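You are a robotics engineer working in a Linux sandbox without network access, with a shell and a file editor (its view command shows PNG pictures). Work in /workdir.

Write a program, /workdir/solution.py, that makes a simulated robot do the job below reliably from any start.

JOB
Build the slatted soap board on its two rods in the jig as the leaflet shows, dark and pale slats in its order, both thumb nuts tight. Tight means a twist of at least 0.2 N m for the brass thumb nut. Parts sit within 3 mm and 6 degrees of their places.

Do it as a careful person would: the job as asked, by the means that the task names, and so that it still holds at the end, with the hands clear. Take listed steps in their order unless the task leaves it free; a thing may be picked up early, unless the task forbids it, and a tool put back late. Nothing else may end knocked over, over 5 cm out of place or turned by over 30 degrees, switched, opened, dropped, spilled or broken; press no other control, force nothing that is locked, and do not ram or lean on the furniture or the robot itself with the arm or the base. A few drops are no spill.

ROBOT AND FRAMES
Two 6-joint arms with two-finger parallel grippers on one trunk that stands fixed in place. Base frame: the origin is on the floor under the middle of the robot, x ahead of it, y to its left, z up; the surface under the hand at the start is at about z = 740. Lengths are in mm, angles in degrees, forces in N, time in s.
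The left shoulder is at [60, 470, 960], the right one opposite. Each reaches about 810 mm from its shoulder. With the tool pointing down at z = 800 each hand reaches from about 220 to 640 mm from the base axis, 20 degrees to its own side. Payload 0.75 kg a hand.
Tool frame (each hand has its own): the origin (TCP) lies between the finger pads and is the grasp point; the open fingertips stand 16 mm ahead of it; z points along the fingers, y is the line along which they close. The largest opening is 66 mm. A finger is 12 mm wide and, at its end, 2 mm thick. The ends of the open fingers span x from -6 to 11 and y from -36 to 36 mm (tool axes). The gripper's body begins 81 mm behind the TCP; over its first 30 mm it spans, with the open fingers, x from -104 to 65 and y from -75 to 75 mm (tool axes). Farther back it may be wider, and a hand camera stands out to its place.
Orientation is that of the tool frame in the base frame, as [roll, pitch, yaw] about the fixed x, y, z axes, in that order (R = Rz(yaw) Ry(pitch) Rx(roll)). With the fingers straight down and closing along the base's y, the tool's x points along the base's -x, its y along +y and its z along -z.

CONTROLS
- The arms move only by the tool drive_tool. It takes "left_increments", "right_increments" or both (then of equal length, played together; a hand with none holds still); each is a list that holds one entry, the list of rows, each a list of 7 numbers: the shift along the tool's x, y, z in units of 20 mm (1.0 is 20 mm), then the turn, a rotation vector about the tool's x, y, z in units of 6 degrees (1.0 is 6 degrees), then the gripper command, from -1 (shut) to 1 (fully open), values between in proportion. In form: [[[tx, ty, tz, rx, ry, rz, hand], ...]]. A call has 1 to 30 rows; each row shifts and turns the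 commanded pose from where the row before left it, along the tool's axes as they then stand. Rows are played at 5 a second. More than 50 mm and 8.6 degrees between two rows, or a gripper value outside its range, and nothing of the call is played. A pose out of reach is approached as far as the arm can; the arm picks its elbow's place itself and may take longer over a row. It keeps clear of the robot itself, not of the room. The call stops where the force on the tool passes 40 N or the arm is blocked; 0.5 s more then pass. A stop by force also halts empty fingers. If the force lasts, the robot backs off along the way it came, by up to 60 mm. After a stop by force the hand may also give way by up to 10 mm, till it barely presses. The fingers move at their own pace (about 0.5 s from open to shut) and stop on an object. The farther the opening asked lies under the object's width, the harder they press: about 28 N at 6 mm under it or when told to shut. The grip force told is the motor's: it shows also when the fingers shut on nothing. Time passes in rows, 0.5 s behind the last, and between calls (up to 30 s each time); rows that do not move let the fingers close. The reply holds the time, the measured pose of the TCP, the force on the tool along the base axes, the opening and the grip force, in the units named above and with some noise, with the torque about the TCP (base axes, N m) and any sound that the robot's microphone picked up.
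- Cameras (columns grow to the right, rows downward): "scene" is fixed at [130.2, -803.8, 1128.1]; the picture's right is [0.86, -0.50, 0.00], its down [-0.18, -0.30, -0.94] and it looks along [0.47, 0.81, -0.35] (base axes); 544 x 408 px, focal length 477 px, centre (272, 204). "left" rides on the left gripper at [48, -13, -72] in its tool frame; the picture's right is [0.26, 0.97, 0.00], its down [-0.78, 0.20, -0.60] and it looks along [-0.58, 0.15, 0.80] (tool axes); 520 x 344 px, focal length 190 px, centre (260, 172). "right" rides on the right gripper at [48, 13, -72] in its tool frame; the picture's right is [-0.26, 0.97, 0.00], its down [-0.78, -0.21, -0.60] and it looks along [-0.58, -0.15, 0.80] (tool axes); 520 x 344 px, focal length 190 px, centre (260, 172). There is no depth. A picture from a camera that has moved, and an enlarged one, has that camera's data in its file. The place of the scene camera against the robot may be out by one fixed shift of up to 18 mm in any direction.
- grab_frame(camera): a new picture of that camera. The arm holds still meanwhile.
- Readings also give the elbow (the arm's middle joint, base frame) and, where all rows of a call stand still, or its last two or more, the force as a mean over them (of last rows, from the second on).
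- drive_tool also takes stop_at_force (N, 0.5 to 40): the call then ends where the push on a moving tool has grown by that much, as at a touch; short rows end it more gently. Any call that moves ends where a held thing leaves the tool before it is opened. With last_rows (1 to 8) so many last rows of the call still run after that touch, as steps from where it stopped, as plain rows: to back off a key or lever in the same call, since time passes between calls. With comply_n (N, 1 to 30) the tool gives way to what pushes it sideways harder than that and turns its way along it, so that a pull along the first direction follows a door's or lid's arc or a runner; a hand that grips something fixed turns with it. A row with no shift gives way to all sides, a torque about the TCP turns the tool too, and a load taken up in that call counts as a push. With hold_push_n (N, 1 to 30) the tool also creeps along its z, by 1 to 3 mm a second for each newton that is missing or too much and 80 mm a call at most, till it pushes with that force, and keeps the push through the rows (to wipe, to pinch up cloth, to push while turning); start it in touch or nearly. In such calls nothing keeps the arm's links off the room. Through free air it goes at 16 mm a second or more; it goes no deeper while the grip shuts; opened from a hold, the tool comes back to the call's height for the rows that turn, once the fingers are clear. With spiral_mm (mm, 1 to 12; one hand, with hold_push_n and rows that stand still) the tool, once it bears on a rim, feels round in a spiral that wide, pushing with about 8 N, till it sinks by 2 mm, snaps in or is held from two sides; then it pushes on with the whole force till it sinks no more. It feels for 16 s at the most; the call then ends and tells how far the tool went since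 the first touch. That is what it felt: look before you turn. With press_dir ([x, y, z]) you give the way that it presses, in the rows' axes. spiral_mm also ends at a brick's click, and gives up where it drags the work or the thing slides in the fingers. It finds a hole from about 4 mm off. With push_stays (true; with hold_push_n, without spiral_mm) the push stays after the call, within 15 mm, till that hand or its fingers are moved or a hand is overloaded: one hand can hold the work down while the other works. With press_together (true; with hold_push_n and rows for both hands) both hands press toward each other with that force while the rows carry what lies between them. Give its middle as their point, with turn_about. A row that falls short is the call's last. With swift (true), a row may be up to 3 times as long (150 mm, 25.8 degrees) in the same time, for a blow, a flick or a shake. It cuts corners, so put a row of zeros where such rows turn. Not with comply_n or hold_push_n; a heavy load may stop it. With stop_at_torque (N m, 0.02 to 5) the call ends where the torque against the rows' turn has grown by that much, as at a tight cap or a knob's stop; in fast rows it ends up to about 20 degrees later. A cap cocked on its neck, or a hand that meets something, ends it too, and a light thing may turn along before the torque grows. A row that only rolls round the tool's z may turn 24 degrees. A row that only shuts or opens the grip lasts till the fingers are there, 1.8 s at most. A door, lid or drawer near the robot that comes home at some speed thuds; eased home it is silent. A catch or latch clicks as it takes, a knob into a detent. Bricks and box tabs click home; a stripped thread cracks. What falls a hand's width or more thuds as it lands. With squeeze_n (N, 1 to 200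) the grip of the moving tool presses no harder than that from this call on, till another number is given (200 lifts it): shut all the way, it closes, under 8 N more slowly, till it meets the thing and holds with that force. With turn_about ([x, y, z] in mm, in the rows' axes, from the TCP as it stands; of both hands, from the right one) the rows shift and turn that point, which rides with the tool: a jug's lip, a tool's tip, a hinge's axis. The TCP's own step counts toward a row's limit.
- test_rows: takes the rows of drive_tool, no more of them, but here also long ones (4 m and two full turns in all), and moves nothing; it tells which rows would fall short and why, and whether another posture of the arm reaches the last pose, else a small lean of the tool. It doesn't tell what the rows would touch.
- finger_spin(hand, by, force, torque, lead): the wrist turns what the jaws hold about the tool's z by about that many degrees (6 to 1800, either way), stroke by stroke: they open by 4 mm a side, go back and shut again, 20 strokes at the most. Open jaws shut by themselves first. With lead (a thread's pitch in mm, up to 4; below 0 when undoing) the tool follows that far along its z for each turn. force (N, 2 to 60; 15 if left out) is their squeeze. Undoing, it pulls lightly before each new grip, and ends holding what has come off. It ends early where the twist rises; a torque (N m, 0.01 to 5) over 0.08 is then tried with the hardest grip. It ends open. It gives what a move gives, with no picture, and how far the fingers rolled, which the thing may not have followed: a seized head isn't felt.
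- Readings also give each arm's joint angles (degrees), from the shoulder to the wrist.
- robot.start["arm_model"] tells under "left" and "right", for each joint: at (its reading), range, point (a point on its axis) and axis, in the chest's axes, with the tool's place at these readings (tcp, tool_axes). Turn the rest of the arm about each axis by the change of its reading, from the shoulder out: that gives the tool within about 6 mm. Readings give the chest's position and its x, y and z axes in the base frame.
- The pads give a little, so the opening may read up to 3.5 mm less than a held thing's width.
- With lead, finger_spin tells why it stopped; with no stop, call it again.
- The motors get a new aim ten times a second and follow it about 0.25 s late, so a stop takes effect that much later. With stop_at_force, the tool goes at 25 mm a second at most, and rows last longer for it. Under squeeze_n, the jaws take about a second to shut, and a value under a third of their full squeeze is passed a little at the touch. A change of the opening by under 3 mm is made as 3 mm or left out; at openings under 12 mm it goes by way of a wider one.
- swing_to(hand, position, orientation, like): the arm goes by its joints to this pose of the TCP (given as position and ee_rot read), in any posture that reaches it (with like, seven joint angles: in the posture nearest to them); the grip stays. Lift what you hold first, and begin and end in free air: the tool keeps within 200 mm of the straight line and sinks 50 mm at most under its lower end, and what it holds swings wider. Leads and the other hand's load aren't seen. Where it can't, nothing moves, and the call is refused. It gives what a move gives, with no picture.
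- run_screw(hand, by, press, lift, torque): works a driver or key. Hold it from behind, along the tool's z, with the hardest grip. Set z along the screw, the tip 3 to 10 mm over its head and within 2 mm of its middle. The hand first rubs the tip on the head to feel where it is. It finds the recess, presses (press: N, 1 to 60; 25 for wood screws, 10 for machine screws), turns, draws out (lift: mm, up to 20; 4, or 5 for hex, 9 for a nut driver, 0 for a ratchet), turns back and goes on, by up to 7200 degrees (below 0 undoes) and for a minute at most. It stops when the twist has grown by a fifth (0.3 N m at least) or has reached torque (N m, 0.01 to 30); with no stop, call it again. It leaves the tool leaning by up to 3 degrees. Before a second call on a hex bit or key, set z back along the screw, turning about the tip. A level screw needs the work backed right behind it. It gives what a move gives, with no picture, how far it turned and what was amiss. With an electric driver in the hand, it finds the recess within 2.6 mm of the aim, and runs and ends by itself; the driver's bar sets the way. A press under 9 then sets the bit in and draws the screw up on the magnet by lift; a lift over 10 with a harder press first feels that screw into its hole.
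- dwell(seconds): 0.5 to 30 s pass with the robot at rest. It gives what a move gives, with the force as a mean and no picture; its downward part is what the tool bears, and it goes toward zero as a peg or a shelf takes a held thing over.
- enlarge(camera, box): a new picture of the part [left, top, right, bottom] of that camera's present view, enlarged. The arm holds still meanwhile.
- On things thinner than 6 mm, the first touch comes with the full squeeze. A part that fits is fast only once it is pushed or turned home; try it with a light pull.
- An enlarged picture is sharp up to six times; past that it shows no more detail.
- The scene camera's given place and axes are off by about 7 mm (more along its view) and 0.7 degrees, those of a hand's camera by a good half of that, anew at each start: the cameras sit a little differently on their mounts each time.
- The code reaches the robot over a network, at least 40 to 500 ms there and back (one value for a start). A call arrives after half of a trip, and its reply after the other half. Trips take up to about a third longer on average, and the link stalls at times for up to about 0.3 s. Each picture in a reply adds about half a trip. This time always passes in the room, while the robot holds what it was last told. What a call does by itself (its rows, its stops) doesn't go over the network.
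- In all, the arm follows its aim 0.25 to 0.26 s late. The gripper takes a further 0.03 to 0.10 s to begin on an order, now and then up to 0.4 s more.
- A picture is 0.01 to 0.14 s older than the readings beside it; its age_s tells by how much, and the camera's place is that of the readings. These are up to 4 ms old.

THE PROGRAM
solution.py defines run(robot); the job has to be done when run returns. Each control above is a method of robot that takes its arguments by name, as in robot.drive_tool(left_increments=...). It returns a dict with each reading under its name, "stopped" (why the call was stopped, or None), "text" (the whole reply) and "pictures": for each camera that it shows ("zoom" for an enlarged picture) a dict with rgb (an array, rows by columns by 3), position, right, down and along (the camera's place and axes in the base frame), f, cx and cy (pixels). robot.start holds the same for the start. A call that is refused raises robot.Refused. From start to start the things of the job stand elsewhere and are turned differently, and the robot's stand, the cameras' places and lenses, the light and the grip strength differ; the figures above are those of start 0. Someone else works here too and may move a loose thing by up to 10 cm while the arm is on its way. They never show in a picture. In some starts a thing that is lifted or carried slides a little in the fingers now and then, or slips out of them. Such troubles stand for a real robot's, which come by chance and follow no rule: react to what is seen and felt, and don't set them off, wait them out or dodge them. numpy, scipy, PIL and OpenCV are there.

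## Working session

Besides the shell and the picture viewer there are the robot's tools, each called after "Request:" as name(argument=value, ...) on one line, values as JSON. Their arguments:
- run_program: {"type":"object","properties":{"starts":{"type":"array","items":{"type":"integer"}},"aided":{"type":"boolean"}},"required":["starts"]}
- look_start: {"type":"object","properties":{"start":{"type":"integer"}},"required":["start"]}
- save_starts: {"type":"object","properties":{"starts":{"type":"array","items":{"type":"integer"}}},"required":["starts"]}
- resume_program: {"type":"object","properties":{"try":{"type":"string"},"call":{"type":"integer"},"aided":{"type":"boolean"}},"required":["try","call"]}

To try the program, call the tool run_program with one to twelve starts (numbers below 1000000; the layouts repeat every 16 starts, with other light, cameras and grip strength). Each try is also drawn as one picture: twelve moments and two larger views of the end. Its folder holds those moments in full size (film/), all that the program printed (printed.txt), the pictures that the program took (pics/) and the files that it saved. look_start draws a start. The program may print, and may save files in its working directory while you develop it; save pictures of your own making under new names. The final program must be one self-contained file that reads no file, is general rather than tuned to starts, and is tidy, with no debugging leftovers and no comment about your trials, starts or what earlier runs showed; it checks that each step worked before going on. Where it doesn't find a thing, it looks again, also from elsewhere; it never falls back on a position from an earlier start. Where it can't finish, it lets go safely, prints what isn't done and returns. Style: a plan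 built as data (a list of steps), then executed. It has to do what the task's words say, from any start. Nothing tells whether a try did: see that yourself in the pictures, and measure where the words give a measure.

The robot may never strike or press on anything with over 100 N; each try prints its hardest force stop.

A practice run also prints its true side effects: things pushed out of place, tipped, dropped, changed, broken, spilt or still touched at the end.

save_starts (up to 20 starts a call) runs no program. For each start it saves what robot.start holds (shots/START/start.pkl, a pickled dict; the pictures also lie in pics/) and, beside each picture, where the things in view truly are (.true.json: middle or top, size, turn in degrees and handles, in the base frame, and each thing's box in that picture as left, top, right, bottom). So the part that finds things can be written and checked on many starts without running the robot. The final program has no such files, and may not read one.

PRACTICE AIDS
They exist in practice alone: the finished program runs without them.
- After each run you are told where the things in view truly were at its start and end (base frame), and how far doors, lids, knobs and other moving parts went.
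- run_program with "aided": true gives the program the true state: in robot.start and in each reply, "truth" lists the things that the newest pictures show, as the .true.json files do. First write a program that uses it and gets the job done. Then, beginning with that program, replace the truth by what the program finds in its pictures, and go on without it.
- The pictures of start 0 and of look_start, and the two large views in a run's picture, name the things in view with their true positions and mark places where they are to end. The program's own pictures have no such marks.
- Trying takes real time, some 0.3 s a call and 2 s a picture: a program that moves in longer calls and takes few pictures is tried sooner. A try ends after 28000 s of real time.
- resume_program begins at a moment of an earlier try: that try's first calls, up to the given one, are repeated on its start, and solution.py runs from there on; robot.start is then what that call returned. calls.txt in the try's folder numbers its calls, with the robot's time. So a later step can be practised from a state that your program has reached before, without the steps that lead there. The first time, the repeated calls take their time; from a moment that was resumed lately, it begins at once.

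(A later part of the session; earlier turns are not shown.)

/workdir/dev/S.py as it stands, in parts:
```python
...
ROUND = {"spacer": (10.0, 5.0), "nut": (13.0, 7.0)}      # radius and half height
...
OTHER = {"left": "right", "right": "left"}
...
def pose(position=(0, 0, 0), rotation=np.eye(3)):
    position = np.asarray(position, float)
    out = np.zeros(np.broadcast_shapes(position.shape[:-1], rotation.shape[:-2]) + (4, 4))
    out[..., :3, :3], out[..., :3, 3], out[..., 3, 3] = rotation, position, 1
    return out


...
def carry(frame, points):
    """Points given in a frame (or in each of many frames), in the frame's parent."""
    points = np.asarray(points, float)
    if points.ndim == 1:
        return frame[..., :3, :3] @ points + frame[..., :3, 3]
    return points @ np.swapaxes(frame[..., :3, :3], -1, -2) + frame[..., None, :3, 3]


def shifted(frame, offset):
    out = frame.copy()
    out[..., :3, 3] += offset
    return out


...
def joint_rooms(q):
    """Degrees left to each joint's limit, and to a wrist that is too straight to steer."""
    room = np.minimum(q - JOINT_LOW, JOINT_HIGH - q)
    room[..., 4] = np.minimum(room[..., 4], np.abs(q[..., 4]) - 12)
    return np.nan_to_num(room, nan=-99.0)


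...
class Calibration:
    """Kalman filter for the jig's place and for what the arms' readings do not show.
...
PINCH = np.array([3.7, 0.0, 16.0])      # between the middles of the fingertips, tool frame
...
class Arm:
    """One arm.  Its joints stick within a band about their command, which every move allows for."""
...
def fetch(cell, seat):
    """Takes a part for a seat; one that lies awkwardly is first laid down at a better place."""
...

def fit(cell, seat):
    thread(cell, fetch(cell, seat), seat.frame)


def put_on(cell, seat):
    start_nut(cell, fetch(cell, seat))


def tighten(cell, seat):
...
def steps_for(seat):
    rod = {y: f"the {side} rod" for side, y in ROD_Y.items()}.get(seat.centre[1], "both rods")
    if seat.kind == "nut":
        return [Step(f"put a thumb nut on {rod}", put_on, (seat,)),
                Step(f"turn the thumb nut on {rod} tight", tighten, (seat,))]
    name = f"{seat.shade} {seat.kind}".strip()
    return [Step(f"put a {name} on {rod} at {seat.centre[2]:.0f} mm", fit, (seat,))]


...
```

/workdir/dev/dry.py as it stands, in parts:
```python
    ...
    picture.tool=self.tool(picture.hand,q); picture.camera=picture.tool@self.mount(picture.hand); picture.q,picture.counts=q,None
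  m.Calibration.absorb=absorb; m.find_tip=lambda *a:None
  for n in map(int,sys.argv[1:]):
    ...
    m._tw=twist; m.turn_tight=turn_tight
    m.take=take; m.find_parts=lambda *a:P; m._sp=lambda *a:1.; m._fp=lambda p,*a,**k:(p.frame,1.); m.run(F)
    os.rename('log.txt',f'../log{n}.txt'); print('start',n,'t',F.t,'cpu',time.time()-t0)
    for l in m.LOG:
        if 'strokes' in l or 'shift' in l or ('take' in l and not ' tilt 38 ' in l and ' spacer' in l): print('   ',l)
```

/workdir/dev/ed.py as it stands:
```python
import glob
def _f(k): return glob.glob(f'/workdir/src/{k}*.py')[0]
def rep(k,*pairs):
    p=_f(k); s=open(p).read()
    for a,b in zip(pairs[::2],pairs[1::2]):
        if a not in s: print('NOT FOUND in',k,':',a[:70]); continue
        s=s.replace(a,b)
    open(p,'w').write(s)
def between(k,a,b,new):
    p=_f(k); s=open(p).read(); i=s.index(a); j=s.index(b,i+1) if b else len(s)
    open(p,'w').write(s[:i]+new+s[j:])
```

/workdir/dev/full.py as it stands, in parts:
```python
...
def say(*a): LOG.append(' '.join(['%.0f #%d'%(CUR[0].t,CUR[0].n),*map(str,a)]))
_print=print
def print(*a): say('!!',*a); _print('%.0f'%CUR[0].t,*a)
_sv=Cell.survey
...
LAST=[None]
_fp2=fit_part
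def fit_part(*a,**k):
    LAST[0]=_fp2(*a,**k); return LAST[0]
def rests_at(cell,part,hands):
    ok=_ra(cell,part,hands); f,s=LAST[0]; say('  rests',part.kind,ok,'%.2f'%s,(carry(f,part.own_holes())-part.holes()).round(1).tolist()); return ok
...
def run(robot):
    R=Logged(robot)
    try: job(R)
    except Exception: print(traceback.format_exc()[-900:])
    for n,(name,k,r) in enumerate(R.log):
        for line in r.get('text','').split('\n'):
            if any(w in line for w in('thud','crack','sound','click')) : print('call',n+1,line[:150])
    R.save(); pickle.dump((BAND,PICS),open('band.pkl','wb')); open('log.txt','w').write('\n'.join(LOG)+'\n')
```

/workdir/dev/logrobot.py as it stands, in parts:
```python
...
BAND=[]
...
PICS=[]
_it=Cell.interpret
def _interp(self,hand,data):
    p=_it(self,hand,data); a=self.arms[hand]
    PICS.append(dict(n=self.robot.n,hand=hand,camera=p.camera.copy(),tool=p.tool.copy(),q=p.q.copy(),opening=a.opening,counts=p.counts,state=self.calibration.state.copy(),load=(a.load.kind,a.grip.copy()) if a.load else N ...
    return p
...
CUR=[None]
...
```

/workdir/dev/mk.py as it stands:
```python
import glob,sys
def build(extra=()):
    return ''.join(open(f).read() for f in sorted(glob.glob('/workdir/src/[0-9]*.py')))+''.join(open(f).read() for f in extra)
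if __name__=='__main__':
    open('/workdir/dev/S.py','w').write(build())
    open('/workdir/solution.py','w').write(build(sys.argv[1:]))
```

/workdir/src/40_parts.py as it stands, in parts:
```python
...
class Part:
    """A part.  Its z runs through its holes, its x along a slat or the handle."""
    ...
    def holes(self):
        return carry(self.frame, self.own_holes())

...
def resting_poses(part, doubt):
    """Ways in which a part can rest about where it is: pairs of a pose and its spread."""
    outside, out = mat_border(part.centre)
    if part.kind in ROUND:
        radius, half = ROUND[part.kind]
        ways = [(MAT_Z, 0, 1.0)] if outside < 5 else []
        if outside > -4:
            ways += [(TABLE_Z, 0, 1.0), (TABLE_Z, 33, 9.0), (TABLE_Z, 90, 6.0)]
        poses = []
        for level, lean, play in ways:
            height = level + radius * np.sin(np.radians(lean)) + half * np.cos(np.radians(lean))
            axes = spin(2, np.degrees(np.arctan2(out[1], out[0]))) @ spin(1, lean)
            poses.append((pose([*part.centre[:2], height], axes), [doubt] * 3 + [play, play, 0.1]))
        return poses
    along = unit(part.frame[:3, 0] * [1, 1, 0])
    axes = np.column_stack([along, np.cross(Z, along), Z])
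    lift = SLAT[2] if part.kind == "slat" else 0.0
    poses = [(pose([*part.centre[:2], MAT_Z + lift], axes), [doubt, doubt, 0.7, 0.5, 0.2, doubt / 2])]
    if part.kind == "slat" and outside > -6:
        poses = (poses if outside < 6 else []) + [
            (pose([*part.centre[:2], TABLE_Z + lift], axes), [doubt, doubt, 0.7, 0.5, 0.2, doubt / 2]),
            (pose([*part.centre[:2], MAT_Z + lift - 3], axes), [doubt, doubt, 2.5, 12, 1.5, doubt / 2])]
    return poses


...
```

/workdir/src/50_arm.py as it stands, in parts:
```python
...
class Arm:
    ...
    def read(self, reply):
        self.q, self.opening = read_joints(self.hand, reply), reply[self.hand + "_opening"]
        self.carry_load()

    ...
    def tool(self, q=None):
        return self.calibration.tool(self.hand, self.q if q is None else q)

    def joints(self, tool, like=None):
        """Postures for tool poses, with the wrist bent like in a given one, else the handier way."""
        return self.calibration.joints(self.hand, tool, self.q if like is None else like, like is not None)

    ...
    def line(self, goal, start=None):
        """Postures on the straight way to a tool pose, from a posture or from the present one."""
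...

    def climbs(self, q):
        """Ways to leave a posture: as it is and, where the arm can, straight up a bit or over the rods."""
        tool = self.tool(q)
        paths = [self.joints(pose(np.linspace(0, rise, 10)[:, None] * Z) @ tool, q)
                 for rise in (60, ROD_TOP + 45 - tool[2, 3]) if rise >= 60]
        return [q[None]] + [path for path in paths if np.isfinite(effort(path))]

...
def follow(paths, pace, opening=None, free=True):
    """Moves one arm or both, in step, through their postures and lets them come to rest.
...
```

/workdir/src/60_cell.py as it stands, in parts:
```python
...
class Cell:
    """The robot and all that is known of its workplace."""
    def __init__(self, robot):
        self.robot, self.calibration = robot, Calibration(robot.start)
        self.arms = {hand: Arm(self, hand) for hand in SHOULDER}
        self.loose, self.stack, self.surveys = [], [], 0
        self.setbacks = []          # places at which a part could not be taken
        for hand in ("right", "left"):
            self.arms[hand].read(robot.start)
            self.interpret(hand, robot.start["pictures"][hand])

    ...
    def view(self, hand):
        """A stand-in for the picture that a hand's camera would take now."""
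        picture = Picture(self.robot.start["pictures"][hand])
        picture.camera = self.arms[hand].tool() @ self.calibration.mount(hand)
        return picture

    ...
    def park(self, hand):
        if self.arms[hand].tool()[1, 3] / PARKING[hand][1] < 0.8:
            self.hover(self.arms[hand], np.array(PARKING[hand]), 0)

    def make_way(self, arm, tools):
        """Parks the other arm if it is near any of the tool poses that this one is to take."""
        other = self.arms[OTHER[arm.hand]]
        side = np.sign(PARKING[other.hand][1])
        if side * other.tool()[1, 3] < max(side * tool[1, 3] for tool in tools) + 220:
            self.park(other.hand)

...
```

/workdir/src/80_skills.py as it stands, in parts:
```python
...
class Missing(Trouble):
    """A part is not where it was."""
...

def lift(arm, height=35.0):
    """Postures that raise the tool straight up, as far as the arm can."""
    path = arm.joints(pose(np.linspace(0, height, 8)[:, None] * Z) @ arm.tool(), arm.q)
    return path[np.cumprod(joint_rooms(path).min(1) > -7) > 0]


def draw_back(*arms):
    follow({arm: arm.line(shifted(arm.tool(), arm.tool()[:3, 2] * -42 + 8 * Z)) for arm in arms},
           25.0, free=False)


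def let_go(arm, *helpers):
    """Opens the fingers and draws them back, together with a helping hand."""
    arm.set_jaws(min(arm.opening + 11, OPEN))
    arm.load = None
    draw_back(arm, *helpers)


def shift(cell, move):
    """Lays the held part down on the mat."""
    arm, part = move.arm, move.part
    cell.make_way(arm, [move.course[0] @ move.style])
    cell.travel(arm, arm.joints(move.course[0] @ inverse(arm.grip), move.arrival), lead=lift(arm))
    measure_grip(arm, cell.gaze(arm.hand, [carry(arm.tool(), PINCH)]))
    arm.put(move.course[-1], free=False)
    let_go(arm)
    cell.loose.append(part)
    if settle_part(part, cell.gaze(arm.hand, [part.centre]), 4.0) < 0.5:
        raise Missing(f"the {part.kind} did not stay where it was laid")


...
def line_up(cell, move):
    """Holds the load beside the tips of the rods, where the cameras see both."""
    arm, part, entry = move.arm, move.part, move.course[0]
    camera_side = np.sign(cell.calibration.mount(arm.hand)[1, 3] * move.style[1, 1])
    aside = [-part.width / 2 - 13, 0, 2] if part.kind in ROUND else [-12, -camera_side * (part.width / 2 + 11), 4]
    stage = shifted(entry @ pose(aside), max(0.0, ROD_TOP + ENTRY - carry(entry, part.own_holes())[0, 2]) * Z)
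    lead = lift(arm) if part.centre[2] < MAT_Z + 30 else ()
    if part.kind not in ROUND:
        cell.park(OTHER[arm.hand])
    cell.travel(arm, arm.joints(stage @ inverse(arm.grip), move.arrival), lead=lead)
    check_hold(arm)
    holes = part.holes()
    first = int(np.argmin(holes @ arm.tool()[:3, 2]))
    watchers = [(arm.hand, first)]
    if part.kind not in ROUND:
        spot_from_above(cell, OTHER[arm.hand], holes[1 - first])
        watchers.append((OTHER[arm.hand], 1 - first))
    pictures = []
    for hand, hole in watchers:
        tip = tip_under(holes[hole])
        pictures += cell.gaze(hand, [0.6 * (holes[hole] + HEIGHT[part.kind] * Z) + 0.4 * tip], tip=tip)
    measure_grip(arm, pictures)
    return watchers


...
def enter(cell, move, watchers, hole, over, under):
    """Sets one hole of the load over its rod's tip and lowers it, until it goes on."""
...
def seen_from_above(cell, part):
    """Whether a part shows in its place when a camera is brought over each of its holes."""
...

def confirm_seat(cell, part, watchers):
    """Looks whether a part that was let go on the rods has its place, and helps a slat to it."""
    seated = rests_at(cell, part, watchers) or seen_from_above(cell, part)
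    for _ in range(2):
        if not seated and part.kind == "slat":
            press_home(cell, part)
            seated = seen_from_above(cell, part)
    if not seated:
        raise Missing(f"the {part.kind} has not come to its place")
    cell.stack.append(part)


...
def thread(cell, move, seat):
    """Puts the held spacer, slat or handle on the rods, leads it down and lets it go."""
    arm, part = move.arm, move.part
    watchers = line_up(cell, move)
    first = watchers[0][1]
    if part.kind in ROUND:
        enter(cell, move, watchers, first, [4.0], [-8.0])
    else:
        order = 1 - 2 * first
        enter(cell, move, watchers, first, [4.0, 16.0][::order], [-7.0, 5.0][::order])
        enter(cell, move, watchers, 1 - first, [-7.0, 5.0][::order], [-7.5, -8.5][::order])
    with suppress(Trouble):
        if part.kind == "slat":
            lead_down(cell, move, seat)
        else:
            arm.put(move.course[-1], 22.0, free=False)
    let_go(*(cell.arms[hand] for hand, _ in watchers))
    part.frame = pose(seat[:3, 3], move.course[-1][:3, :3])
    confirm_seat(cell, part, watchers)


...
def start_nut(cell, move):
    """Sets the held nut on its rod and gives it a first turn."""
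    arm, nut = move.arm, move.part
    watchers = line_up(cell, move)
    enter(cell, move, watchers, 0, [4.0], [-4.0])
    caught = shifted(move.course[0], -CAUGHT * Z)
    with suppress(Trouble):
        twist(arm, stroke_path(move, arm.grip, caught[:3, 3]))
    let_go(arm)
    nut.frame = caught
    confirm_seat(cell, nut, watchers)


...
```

```bash
cd /workdir/dev; cat > p7.py <<'EOF'
from ed import *
rep('80','''    for hand, hole in watchers:
        cell.make_way(cell.arms[hand], [pose(part.holes()[hole] * [1, 0.5, 1])])
''','''    if part.kind in ROUND:
        cell.park(OTHER[watchers[0][0]])
    for hand, hole in watchers:
''','''def confirm_seat(cell, part, watchers):
    """Looks whether a part that was let go on the rods has its place, and helps a slat to it."""
    seated = rests_at(cell, part, watchers) or seen_from_above(cell, part)
''','''def confirm_seat(cell, watchers=()):
    """Looks whether the part that was let go on the rods has its place, and helps a slat to it."""
    part = cell.threaded
    seated = (watchers and rests_at(cell, part, watchers)) or seen_from_above(cell, part)
''','''    if not seated:
        raise Missing(f"the {part.kind} has not''','''    cell.threaded = None
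    if not seated:
        raise Missing(f"the {part.kind} has not''',
'''    let_go(*(cell.arms[hand] for hand, _ in watchers))
    part.frame = pose(seat[:3, 3], move.course[-1][:3, :3])
    confirm_seat(cell, part, watchers)
''','''    cell.threaded = Part(part.kind, pose(seat[:3, 3], move.course[-1][:3, :3]), part.shade)
    let_go(*(cell.arms[hand] for hand, _ in watchers))
    confirm_seat(cell, watchers)
''','''    let_go(arm)
    nut.frame = caught
    confirm_seat(cell, nut, watchers)
''','''    cell.threaded = Part(nut.kind, caught)
    let_go(arm)
    confirm_seat(cell, watchers)
''','''    arm, nut = move.arm, move.part
    watchers = line_up(cell, move)
    enter(cell, move, watchers, 0''','''    arm, nut = move.arm, move.part
    watchers = line_up(cell, move)
    enter(cell, move, watchers, 0''','lift(arm)','arm.slide(35 * Z)',
'''    follow({arm: arm.line(shifted(arm.tool(), arm.tool()[:3, 2] * -42 + 8 * Z)) for arm in arms},
           25.0, free=False)''','''    follow({arm: arm.slide(arm.tool()[:3, 2] * -42 + 8 * Z) for arm in arms}, 25.0, free=False)''')
between('80','def lift(','def draw_back','')
rep('50','''    def climbs(''','''    def slide(self, offset):
        """Postures that shift the tool along an offset, as far as the arm can."""
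        path = self.joints(pose(np.linspace(0, 1, 9)[1:, None] * offset) @ self.tool(), self.q)
        return np.vstack([self.q, path[np.cumprod(joint_rooms(path).min(1) > -7) > 0]])

    def climbs(''')
rep('60','''        self.setbacks = []  ''','''        self.threaded = None        # a part that was let go on the rods and is yet to be checked
        self.setbacks = []  ''')
rep('90','''def fit(cell, seat):
    thread(cell, fetch(cell, seat), seat.frame)


def put_on(cell, seat):
    start_nut(cell, fetch(cell, seat))
''','''def fit(cell, seat):
    if cell.threaded:
        confirm_seat(cell)
    elif seat.kind == "nut":
        start_nut(cell, fetch(cell, seat))
    else:
        thread(cell, fetch(cell, seat), seat.frame)
''','", put_on, (seat,))','", fit, (seat,))')
s=open('full.py').read()
s=s.replace('''def fit_part(*a,**k):
    LAST[0]=_fp2(*a,**k); return LAST[0]''','''FITS=[]
def fit_part(part,pictures,cover,tries=3):
    LAST[0]=_fp2(part,pictures,cover,tries)
    if any(p.f>300 for p in pictures): FITS.append(dict(n=CUR[0].n,kind=part.kind,frame=part.frame.copy(),cover=cover,tries=tries,pics=[(p.n,p.camera.copy(),p.blockers) for p in pictures],by=sys._getframe(1).f_code.co_name,result=LAST[0]))
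    return LAST[0]
_ld=lead_down
def lead_down(cell,move,seat):
    try: _ld(cell,move,seat)
    except Trouble as t: say('  lead_down',t); raise
    finally: say('  led',(move.part.centre-seat[:3,3]).round(1),'planned %.0f'%(move.course[-1][2,3]-seat[2,3]),'open',move.arm.opening,[(carry(a.tool(),PINCH)-seat[:3,3]).round(1) for a in cell.arms.values()])
_ph=press_home
def press_home(*a): say('  press_home'); _ph(*a)
_sw=Arm.swing
def _swing(self,q):
    if abs(q-self.q).max()>1: say('  swing',self.hand,self.q.round(),q.round())
    _sw(self,q)
Arm.swing=_swing''').replace("pickle.dump((BAND,PICS),open('band.pkl','wb'));","pickle.dump((BAND,PICS),open('band.pkl','wb')); pickle.dump(FITS,open('fits.pkl','wb'));")
s=s.replace("def print(*a): say('!!',*a); _print('%.0f'%CUR[0].t,*a)","def print(*a): say('!!',*a); _print('%.0f'%CUR[0].t,' '.join(map(str,a))[:(900 if 'Traceback' in str(a) or 'File' in str(a) else 110)])")
open('full.py','w').write(s)
s=open('logrobot.py').read()
s=s.replace("p=_it(self,hand,data); a=self.arms[hand]","p=_it(self,hand,data); a=self.arms[hand]; p.n=self.robot.n").replace("def _interp(self,hand,data):","def _interp(self,hand,data):")
open('logrobot.py','w').write(s)
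s=open('dry.py').read()
s=s.replace("m.take=take;","m.Cell.view=view; m.take=take;").replace("  m.Calibration.absorb=absorb;","  v0=m.Cell.view\n  def view(self,hand): p=v0(self,hand); p.n=0; return p\n  m.Calibration.absorb=absorb;").replace("if 'strokes' in l or","if 'strokes' in l or 'lead_down' in l or 'led' in l or 'swing' in l or")
open('dry.py','w').write(s)
EOF
python3 p7.py; python3 mk.py logrobot.py full.py; export OMP_NUM_THREADS=1 OPENBLAS_NUM_THREADS=1
(timeout 550 python3 dry.py 0 4 10 > /tmp/a.txt 2>&1 &  timeout 550 python3 dry.py 3 8 6 > /tmp/b.txt 2>&1; wait); cat /tmp/a.txt /tmp/b.txt | grep -v "take spacer\|is to be had" | cut -c1-170
```

```text
870 The soap board is built and both thumb nuts are tight.
start 0 t 870.0000000000325 cpu 10.680350065231323
    14 #4   swing left [-47.  21.  85. -96.  10. -60.] [-46.  21.  85. -98. -10. -60.]
    30 #14   swing right [ 23. -12. 131.  71.  10. 107.] [ 23. -12. 131.  73. -10. 105.]
    46 #22   swing right [ 32.  15.  61.  84. -10.  45.] [32. 15. 60. 81. 10. 45.]
    58 #28   shift to [-160.  105.  755.]
    112 #56   swing right [  34.   35.   67. -107.   10.  -67.] [  34.   35.   66. -110.  -10.  -66.]
    124 #63   swing right [  37.   39.   61. -100.  -10.  -89.] [ 38.  38.  61. -97.  10. -90.]
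    157 #82   swing left [ -49.   24.   97.  -86.  -10. -112.] [ -49.   24.   96.  -84.   10. -112.]
    164 #85   swing right [   5.   -0.  109.  -56.   10. -136.] [   6.    1.  108.  -58.  -10. -135.]
    192 #102   led [-0.  0.  2.] planned 2 open 23.0 [array([ -0., 108.,  -2.]), array([   0. , -114. ,   12.8])]
    223 #125   swing left [ -34.   20.   88. -100.   10.  -75.] [ -34.   19.   89. -102.  -10.  -74.]
    267 #150   swing left [ -52.   29.   83.  -88.  -10. -105.] [ -51.   29.   81.  -86.   10. -105.]
    297 #168   led [ 0. -0.  2.] planned 2 open 23.0 [array([  0. , 108. ,  -1.9]), array([  -0. , -114. ,   12.8])]
    306 #175   swing left [ -34.   19.   88. -102.   10.  -76.] [ -34.   18.   89. -104.  -10.  -75.]
    373 #216   swing left [ -51.   24.   92.  -82.  -10. -115.] [ -50.   24.   90.  -79.   10. -115.]
    402 #234   led [ 0. -0.  2.] planned 2 open 23.0 [array([  0., 108.,  -2.]), array([  -0. , -114. ,   12.8])]
    433 #257   swing left [-34.  21.  87. -99.  10. -76.] [ -34.   20.   89. -102.  -10.  -75.]
    443 #260   swing right [ 29.  13.  96. -62. -10. -29.] [ 30.  13.  96. -58.  10. -26.]
    460 #267   swing right [ 38.  30.  70. -77.  10. -20.] [ 38.  31.  70. -79. -10. -22.]
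    492 #286   swing left [ -46.   19.  106.  -83.  -10. -114.] [ -45.   20.  104.  -82.   10. -114.]
    520 #304   led [ 0. -0.  2.] planned 2 open 23.0 [array([  0., 108.,  -2.]), array([   0. , -114. ,   12.8])]
    530 #311   swing right [ 19.  28.  90. -91. -10. -70.] [ 20.  28.  91. -89.  10. -69.]
    545 #318   swing right [ 21.  28.  90. -90.  10. -70.] [ 20.  28.  90. -91. -10. -71.]
    565 #331   swing left [ -34.   19.   88. -102.   10.  -75.] [ -34.   18.   89. -104.  -10.  -74.]
    573 #334   swing right [ 16.  27.  76. -91. -10. -88.] [ 16.  27.  76. -89.  10. -88.]
    588 #341   swing right [ 26.  29.  60. -93.  10. -79.] [ 26.  29.  60. -95. -10. -78.]
    619 #360   swing left [ -28.    1.  116.  -60.  -10. -130.] [ -28.    2.  113.  -59.   10. -129.]
    647 #378   led [ 0. -0.  2.] planned 2 open 23.0 [array([  0. , 108. ,  -2.2]), array([   0. , -114. ,   12.8])]
    657 #385   swing left [ -35.   18.   86. -102.   10.  -77.] [ -35.   17.   87. -104.  -10.  -76.]
    665 #388   swing right [ 31.  28.  74. -87. -10. -79.] [ 32.  28.  73. -84.  10. -78.]
    681 #395   swing right [ 42.  31.  57. -98.  10. -65.] [  41.   31.   57. -101.  -10.  -65.]
    690 #398   swing left [-36.  16.  87. -99. -10. -85.] [-36.  16.  86. -97.  10. -87.]
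    735 #435   strokes right 60 tilt 38
    784 #456   swing left [-35.  13.  87. -99.  10. -85.] [ -35.   13.   88. -101.  -10.  -84.]
    793 #459   swing right [ 12.  13. 106. -93. -10. -27.] [ 11.  14. 107. -90.  10. -26.]
    827 #478   strokes right 40 tilt 46
872 The soap board is built and both thumb nuts are tight.
start 4 t 871.900000000034 cpu 12.398746252059937
    14 #4   swing left [-51.  24.  81. -99.  10. -67.] [ -51.   23.   82. -101.  -10.  -67.]
    30 #14   swing right [ 18. -19. 138.  69.  10. 108.] [ 19. -20. 138.  71. -10. 107.]
    45 #22   swing right [ 43.  20.  77.  87. -10.  51.] [43. 20. 76. 84. 10. 51.]
    56 #28   shift to [ -85. -145.  758.]
    63 #29   swing right [38.  3. 91. 95. 10. 63.] [ 38.   3.  93.  98. -10.  64.]
    80 #39   swing right [ 32.   1. 117. 102. -10.  72.] [ 31.   1. 117.  99.  10.  71.]
    94 #46   swing right [ 33.  10. 107.  80.  10.  68.] [ 34.  10. 107.  83. -10.  69.]
    140 #75   swing right [ 11.  -0. 109.  63. -10. 118.] [ 10.  -1. 110.  61.  10. 119.]
    154 #83   swing left [ -52.   28.   90.  -79.  -10. -127.] [ -52.   28.   88.  -78.   10. -127.]
    184 #101   led [ 0. -0. 45.] planned 45 open 23.0 [array([ 0. , 50. , 41.5]), array([   0. , -114. ,   55.8])]
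    194 #108   swing left [ -41.   22.   84. -104.   10.  -88.] [ -41.   21.   85. -106.  -10.  -87.]
    247 #143   swing right [ 43.  28.  72. 103.  10.  74.] [ 44.  28.  72. 106. -10.  74.]
    260 #150   swing right [ 46.  28.  77.  96. -10.  83.] [45. 28. 77. 94. 10. 83.]
    268 #153   swing left [ -42.   16.   85. -108.  -10.  -88.] [ -41.   17.   84. -106.   10.  -90.]
    294 #170   led [ 0.  0. 15.] planned 15 open 23.0 [array([  0. , 114. ,  25.8]), array([   0. , -108. ,    9.6])]
    325 #193   swing left [ -40.   19.   89. -101.   10.  -88.] [ -41.   18.   90. -103.  -10.  -87.]
    369 #218   swing left [ -54.   31.   82.  -84.  -10. -122.] [ -53.   31.   80.  -82.   10. -122.]
    399 #236   led [ 0. -0.  2.] planned 2 open 23.0 [array([ 0. , 50. , -1.5]), array([  -0. , -114. ,   12.8])]
    408 #243   swing left [ -41.   20.   84. -106.   10.  -87.] [ -41.   19.   86. -108.  -10.  -86.]
    472 #284   swing left [ -49.   21.   92.  -92.  -10. -106.] [ -49.   22.   90.  -91.   10. -106.]
    500 #302   led [ 0. -0.  2.] planned 2 open 23.0 [array([ 0. , 50. , -1.5]), array([   0. , -114. ,   12.8])]
    510 #309   swing left [ -41.   19.   84. -107.   10.  -88.] [ -42.   18.   85. -109.  -10.  -87.]
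    554 #333   shift to [-110.  155.  757.]
    562 #335   swing right [47. 25. 91. 41. 10.  6.] [ 47.  25.  92.  42. -10.  10.]
    601 #361   swing right [ 10.   1. 108.  60. -10. 122.] [  9.   0. 109.  58.  10. 124.]
    616 #369   swing left [ -46.   15.   99.  -93.  -10. -105.] [ -45.   17.   97.  -91.   10. -105.]
    644 #387   led [ 0. -0.  2.] planned 2 open 23.0 [array([ 0. , 50. , -1.5]), array([   0. , -114. ,   12.8])]
    653 #394   swing left [ -41.   20.   85. -106.   10.  -87.] [ -41.   19.   86. -108.  -10.  -86.]
    671 #404   swing left [ -42.   16.   85. -108.  -10.  -88.] [ -41.   17.   84. -106.   10.  -90.]
    699 #426   swing left [ -41.   15.   84. -107.   10.  -89.] [ -41.   14.   86. -109.  -10.  -88.]
    735 #446   strokes right 80 tilt 30
    814 #483   strokes right 60 tilt 42
    818 #484   swing right [44. 22. 89. 97. 10. 75.] [ 44.  22.  89. 100. -10.  73.]
    867 #506   swing right [  5.   1. 103.  49. -10. 130.] [  3.   0. 105.  47.  10. 131.]
917 The soap board is built and both thumb nuts are tight.
start 10 t 916.600000000039 cpu 15.184671401977539
    14 #4   swing left [ -42.    3.  106. -105.   10.  -61.] [ -41.    3.  107. -107.  -10.  -61.]
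    27 #12   swing right [ 20.  -9. 124.  86.  10. 103.] [ 20.  -8. 124.  88. -10. 102.]
    58 #28   shift to [-85. 130. 755.]
    74 #37   swing right [ 24. -44. 109. 101. -10.  78.] [ 24. -44. 108.  99.  10.  78.]
    87 #44   shift to [ -85. -145.  755.]
    91 #45   swing right [ 46.  26.  96.  86.  10. 112.] [ 47.  25.  97.  88. -10. 113.]
    106 #55   swing right [ 47.  17. 104.  90. -10. 103.] [ 45.  18. 103.  88.  10. 101.]
    119 #62   swing right [38. 32. 82. 92. 10. 80.] [ 39.  31.  82.  94. -10.  80.]
    144 #76   swing left [-63.  29. 106. -28. -10.  60.] [-63.  29. 104. -24.  10.  61.]
    160 #83   swing left [-58.  33.  82. -41.  10.  16.] [-58.  33.  82. -44. -10.  15.]
    190 #101   swing left [ -38.   13.  114. -123.  -10.  -69.] [ -38.   13.  112. -120.   10.  -70.]
    199 #104   swing right [ 25.  -0. 108. 105. -10.  80.] [ 25.   0. 107. 103.  10.  81.]
    225 #121   led [ 0. -0. 45.] planned 45 open 23.0 [array([  0. , 107.9,  38.7]), array([   0. , -114. ,   55.8])]
    261 #145   swing left [ -55.   41.   65.  -61.   10. -142.] [ -55.   41.   65.  -64.  -10. -142.]
    275 #152   swing left [ -43.   24.   86.  -76.  -10. -114.] [ -42.   24.   87.  -74.   10. -114.]
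    295 #165   swing left [ -44.   13.  107. -102.   10.  -88.] [ -44.   13.  108. -105.  -10.  -87.]
    307 #172   swing left [ -48.   14.  100. -101.  -10.  -90.] [-47.  14.  99. -98.  10. -91.]
    337 #190   led [ 0. -0. 15.] planned 15 open 23.0 [array([  0. , 108. ,   9.3]), array([   0. , -114. ,   25.8])]
    398 #230   swing right [ 35. -32.  92.  90.  10.  97.] [ 34. -32.  94.  93. -10.  95.]
    406 #233   swing left [ -30.    1.  129.  -92.   10. -104.] [ -31.    2.  129.  -95.  -10. -102.]
    417 #240   swing left [ -45.   14.  112. -110.  -10.  -87.] [ -45.   15.  111. -107.   10.  -88.]
    425 #243   swing right [ 25.  -0. 108. 105. -10.  80.] [ 25.   0. 107. 103.  10.  81.]
    451 #260   led [ 0. -0.  2.] planned 2 open 23.0 [array([  0. , 108. ,  -3.7]), array([  -0. , -114. ,   12.8])]
    513 #300   swing right [33. 12. 92. 94. 10. 97.] [ 33.  11.  94.  96. -10.  95.]
    535 #309   swing right [ 25.  -0. 108. 105. -10.  80.] [ 25.   0. 107. 103.  10.  81.]
    560 #326   led [ 0. -0.  2.] planned 2 open 23.0 [array([  0. , 108. ,  -4.3]), array([   0. , -114. ,   12.8])]
    639 #370   swing right [34. 14. 92. 92. 10. 97.] [ 33.  13.  93.  94. -10.  96.]
    661 #379   swing right [ 25.  -0. 108. 105. -10.  80.] [ 25.   0. 107. 103.  10.  81.]
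    685 #396   led [ 0. -0.  2.] planned 2 open 23.0 [array([  0., 108.,  -4.]), array([   0. , -114. ,   12.8])]
    731 #430   swing left [-34.   7.  97. -93.  10. -90.] [-34.   6.  98. -95. -10. -89.]
    769 #450   strokes right 60 tilt 38
    821 #472   swing left [-46.  10.  98. -85. -10. -72.] [-46.  11.  97. -82.  10. -73.]
    832 #478   shift to [-85.   5. 759.]
    836 #479   swing left [ -71.   43.   77.  -59.   10. -104.] [ -70.   43.   78.  -62.  -10. -105.]
    868 #504   strokes left 60 tilt 38
836 The soap board is built and both thumb nuts are tight.
start 3 t 836.3000000000278 cpu 9.099408149719238
    14 #4   swing left [ -46.   11.   97. -104.   10.  -64.] [ -46.   10.   98. -106.  -10.  -64.]
    27 #12   swing right [ 14. -14. 130.  76.  10. 107.] [ 15. -14. 130.  78. -10. 106.]
    45 #22   swing right [ 38.  37.  71. 100. -10.  66.] [37. 37. 71. 98. 10. 66.]
    58 #29   swing right [35. 34. 78. 91. 10. 69.] [ 36.  33.  78.  93. -10.  69.]
    113 #64   swing left [ -44.   16.  105. -112.  -10.  -82.] [ -44.   16.  104. -109.   10.  -83.]
    121 #67   swing right [ 17.  -5. 114. 109. -10.  65.] [ 17.  -5. 113. 107.  10.  66.]
    148 #84   led [ 0. -0. 45.] planned 45 open 23.0 [array([  0. , 107.9,  39.4]), array([   0. , -114. ,   55.8])]
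    179 #107   swing left [-37.  10.  95. -92.  10. -92.] [-37.   9.  96. -94. -10. -91.]
    225 #133   swing left [ -50.   20.   90. -106.  -10.  -90.] [ -50.   20.   89. -103.   10.  -91.]
    255 #151   led [ 0. -0. 15.] planned 15 open 23.0 [array([  0. , 108. ,   9.3]), array([   0. , -114. ,   25.8])]
    342 #195   swing left [ -46.   22.   96. -109.   10.  -86.] [ -47.   22.   97. -112.  -10.  -85.]
    354 #202   swing left [ -47.   20.   98. -109.  -10.  -86.] [ -47.   21.   97. -107.   10.  -87.]
    384 #220   led [ 0. -0.  2.] planned 2 open 23.0 [array([  0. , 108. ,  -3.7]), array([   0. , -114. ,   12.8])]
    426 #245   swing left [-37.  10.  94. -92.  10. -92.] [-37.   9.  96. -94. -10. -91.]
    467 #270   swing left [ -37.   13.  116. -127.  -10.  -69.] [ -37.   13.  115. -124.   10.  -70.]
    497 #288   led [0. 0. 2.] planned 2 open 23.0 [array([  0. , 107.9,  -4. ]), array([   0. , -114. ,   12.8])]
    538 #313   swing left [-37.  11.  94. -91.  10. -93.] [-37.  10.  96. -94. -10. -92.]
    573 #333   swing left [-25.  12. 103. -92. -10. -51.] [-25.  13. 102. -89.  10. -50.]
    610 #356   led [ 0. -0.  2.] planned 2 open 23.0 [array([  0. , 108. ,  -3.7]), array([   0. , -114. ,   12.8])]
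    620 #363   swing left [-37.  10.  95. -92.  10. -92.] [-37.   9.  96. -94. -10. -91.]
    639 #373   swing left [-34.   8.  99. -96. -10. -88.] [-34.   8.  98. -94.  10. -89.]
    684 #410   strokes right 70 tilt 34
    736 #431   swing left [ -30.    1.  105. -109.   10.  -71.] [ -30.    0.  106. -111.  -10.  -70.]
    743 #434   swing right [ 32.  16. 100.  58.  10. 141.] [ 32.  16. 100.  60. -10. 140.]
    758 #441   swing right [ 34.  21.  68.  90. -10. 122.] [ 34.  21.  67.  87.  10. 122.]
    774 #453   strokes left 60 tilt 42
    782 #455   swing left [-36.   7. 106. -85. -10. -98.] [ -36.    7.  105.  -82.   10. -100.]
    832 #477   swing left [ -30.    7.   99. -118.   10.  -61.] [ -30.    6.  100. -120.  -10.  -60.]
900 The soap board is built and both thumb nuts are tight.
start 8 t 900.3000000000367 cpu 13.52682113647461
    14 #4   swing left [ -45.   24.   76. -101.   10.  -58.] [ -45.   24.   77. -103.  -10.  -58.]
    33 #16   swing right [ 30. -10. 128.  63.  10. 124.] [ 30.  -9. 127.  66. -10. 123.]
    47 #22   swing right [ 36.  41.  55.  50. -10.  22.] [36. 41. 55. 46. 10. 21.]
    56 #28   shift to [-160.  130.  755.]
    75 #41   shift to [-160.   30.  755.]
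    111 #66   swing right [ 23.  43.  61. -96.  10. -82.] [ 22.  43.  61. -99. -10. -82.]
    123 #73   swing right [  29.   41.   59.  -82.  -10. -105.] [  30.   41.   59.  -79.   10. -107.]
    155 #92   swing left [ -44.   24.   90.  -86.  -10. -103.] [ -44.   25.   89.  -85.   10. -103.]
    162 #95   swing right [   3.   11.   95.  -51.   10. -134.] [   3.   11.   94.  -54.  -10. -133.]
    189 #112   led [ 0. -0. 45.] planned 45 open 23.0 [array([  0. , 116. ,  41.7]), array([   0. , -114. ,   55.8])]
    199 #119   swing left [ -29.   28.   80. -110.   10.  -68.] [ -29.   27.   81. -113.  -10.  -67.]
    206 #122   swing right [ 35.  36.  69. -91. -10. -82.] [ 36.  36.  69. -89.  10. -82.]
    220 #129   swing right [ 37.  37.  65. -87.  10. -81.] [ 36.  37.  65. -89. -10. -82.]
    241 #142   swing right [ 44.  41.  70. -80. -10. -98.] [ 45.  41.  71. -77.  10. -98.]
    279 #166   swing left [ -48.   35.   77.  -86.  -10. -101.] [ -47.   35.   76.  -85.   10. -101.]
    286 #169   swing right [   3.   11.   95.  -51.   10. -134.] [   3.   11.   94.  -54.  -10. -133.]
    313 #186   led [-0.  0. 15.] planned 15 open 23.0 [array([ -0. , 116. ,  11.9]), array([   0. , -114. ,   25.8])]
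    323 #193   swing right [ 25.  27.  78. -91. -10. -74.] [ 26.  27.  79. -89.  10. -73.]
    338 #200   swing right [ 27.  31.  77. -86.  10. -70.] [ 27.  31.  76. -89. -10. -70.]
    358 #213   swing left [ -28.   29.   81. -113.   10.  -65.] [ -28.   28.   82. -115.  -10.  -64.]
    366 #216   swing right [  14.   39.   68.  -69.  -10. -114.] [  14.   39.   68.  -66.   10. -115.]
    405 #240   swing left [ -46.   30.   85.  -85.  -10. -104.] [ -46.   30.   84.  -84.   10. -103.]
    412 #243   swing right [   3.   11.   95.  -51.   10. -134.] [   3.   11.   94.  -54.  -10. -133.]
    439 #260   led [ 0. -0.  2.] planned 2 open 23.0 [array([  0. , 116. ,  -1.1]), array([   0. , -114. ,   12.8])]
    469 #283   swing left [ -28.   28.   81. -113.   10.  -66.] [ -28.   27.   82. -115.  -10.  -65.]
    480 #286   swing right [ 22.  22.  95. -55. -10. -15.] [ 22.  22.  96. -53.  10. -13.]
    519 #306   swing left [-41.  13. 118. -21. -10.  -8.] [-41.  13. 119. -18.  10.  -7.]
    546 #315   swing right [   3.   11.   95.  -51.   10. -134.] [   3.   11.   94.  -54.  -10. -133.]
    571 #332   led [ 0. -0.  2.] planned 2 open 23.0 [array([  0., 116.,  -1.]), array([   0. , -114. ,   12.8])]
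    602 #355   swing left [ -28.   27.   81. -113.   10.  -67.] [ -29.   26.   82. -115.  -10.  -66.]
    640 #375   swing left [-37.  11. 123. -10. -10. -11.] [-37.  11. 123.  -8.  10. -10.]
    686 #399   led [ 0. -0.  2.] planned 2 open 23.0 [array([  0., 116.,  -1.]), array([   0. , -114. ,   12.8])]
    695 #406   swing left [ -28.   26.   80. -113.   10.  -68.] [ -29.   25.   82. -115.  -10.  -67.]
    713 #416   swing left [ -32.   24.   76. -104.  -10.  -82.] [ -32.   25.   75. -102.   10.  -83.]
    741 #438   swing right [ 35.  38.  58. -92. -10. -70.] [ 36.  38.  58. -91.  10. -69.]
    756 #445   swing right [ 31.  36.  67. -90.  10. -78.] [ 31.  36.  66. -91. -10. -78.]
    772 #457   strokes right 60 tilt 42
    821 #478   swing left [-33.  26.  71. -91.  10. -98.] [-33.  25.  72. -93. -10. -96.]
    829 #481   swing right [  22.   30.   79. -109.  -10.   -7.] [  22.   31.   78. -107.   10.   -5.]
    854 #498   strokes left 30 tilt 50
667 Not done: put a spacer on the right rod at 883 mm; put a spacer on the left rod at 883 mm; put a dark slat on 
start 6 t 666.9000000000083 cpu 6.910836458206177
    14 #4   swing left [ -40.   18.   86. -106.   10.  -53.] [ -40.   18.   87. -108.  -10.  -53.]
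    30 #14   swing right [ 26.  -0. 118.  72.  10. 119.] [ 26.  -1. 118.  74. -10. 117.]
    45 #22   swing right [ 25.  46.  55.  89. -10.  86.] [24. 46. 56. 86. 10. 87.]
    57 #29   swing right [24. 48. 60. 80. 10. 96.] [ 24.  47.  60.  82. -10.  95.]
    78 #42   swing right [ 28.  34.  75. 101. -10.  72.] [27. 34. 75. 99. 10. 71.]
    91 #49   swing right [ 32.  37.  63. 118.  10.  42.] [ 34.  37.  62. 121. -10.  42.]
    123 #68   swing left [-38.  17.  96. -96. -10. -90.] [-38.  18.  95. -95.  10. -91.]
    130 #71   swing right [ 12.   9.  99. 116. -10.  69.] [ 12.  10.  98. 114.  10.  70.]
    158 #88   led [-0.  0.  2.] planned 2 open 23.0 [array([ -0. , 108. ,  -1.8]), array([  -0. , -114. ,   12.8])]
    188 #111   swing left [ -26.   30.   81. -102.   10.  -75.] [ -26.   29.   82. -104.  -10.  -74.]
    231 #136   swing left [-44.  28.  82. -94. -10. -93.] [-43.  29.  81. -92.  10. -93.]
    260 #154   led [ 0. -0.  2.] planned 2 open 23.0 [array([  0. , 108. ,  -1.7]), array([  -0. , -114. ,   12.8])]
    291 #177   swing left [ -26.   28.   81. -102.   10.  -76.] [ -26.   27.   82. -104.  -10.  -75.]
    333 #202   swing left [-42.  23.  92. -92. -10. -96.] [-41.  23.  90. -90.  10. -96.]
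    362 #220   led [ 0. -0.  2.] planned 2 open 23.0 [array([  0. , 108. ,  -1.5]), array([   0. , -114. ,   12.8])]
    393 #243   swing left [ -25.   27.   82. -105.   10.  -75.] [ -25.   26.   83. -107.  -10.  -74.]
    411 #251   shift to [-160.   30.  755.]
    419 #253   swing right [40. 39. 74. 46. 10.  7.] [ 41.  39.  74.  47. -10.  10.]
    436 #263   swing right [ 29.  18. 108.  49. -10. 146.] [ 27.  17. 108.  47.  10. 147.]
    474 #287   swing left [-34.  11. 107. -94. -10. -92.] [-34.  12. 105. -92.  10. -93.]
    502 #305   led [ 0.  -0.   2.1] planned 2 open 23.0 [array([  0. , 108. ,  -1.4]), array([   0. , -114. ,   12.8])]
    515 #313   swing left [ -27.   26.   85. -113.   10.  -66.] [ -27.   25.   86. -116.  -10.  -65.]
    528 #321   swing right [ 12.   5. 108.  72.  10. 119.] [ 13.   5. 108.  74. -10. 118.]
```

```bash
cd /workdir; ls; wc -l src/*.py; ls dev runs
```

```text
dev
pics
runs
shots
solution.py
src
start0
   217 src/10_base.py
   248 src/20_vision.py
   178 src/30_calibration.py
   310 src/40_parts.py
   297 src/50_arm.py
   232 src/60_cell.py
   247 src/70_plans.py
   315 src/80_skills.py
   144 src/90_job.py
  2188 total
dev:
D5.pkl
S.py
band.py
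base0.py
cmdlog.py
col.py
cs.py
dry.py
e1.py
e2.py
e3.py
e4.py
e5.py
e6.py
ed.py
ef.py
ef2.py
f2.py
f3.py
f4.py
fake.py
feas.py
fing.py
fit5.pkl
full.py
g.py
kf.py
kin0.py
lib0.py
logrobot.py
m.png
mk.py
ov.py
p1.py
p2.py
p3.py
p4.py
p5.py
p6.py
p7.py
pics.py
q1.py
q2.py
q3.py
rd.py
st.py
sv.py
sz.py
t1.py
t2.py
t3.py
t4.py
t5.py
t6.py
t7.py
t8.py
tcal.py
tdet.py
top.py
u.py
v.py

runs:
002_start0
003_start3
004_start4
005_start0
005_start11
005_start6
005_start8
006_start0
006_start6
006_start9
007_start0
007_start10
007_start11
007_start15
007_start4
007_start6
007_start7
007_start8
008_start3
009_start0
009_start11
009_start8
010_start0
010_start11
011_start0
012_start0
013_start0
015_start0
016_start0
016_start3
016_start5
016_start8
```

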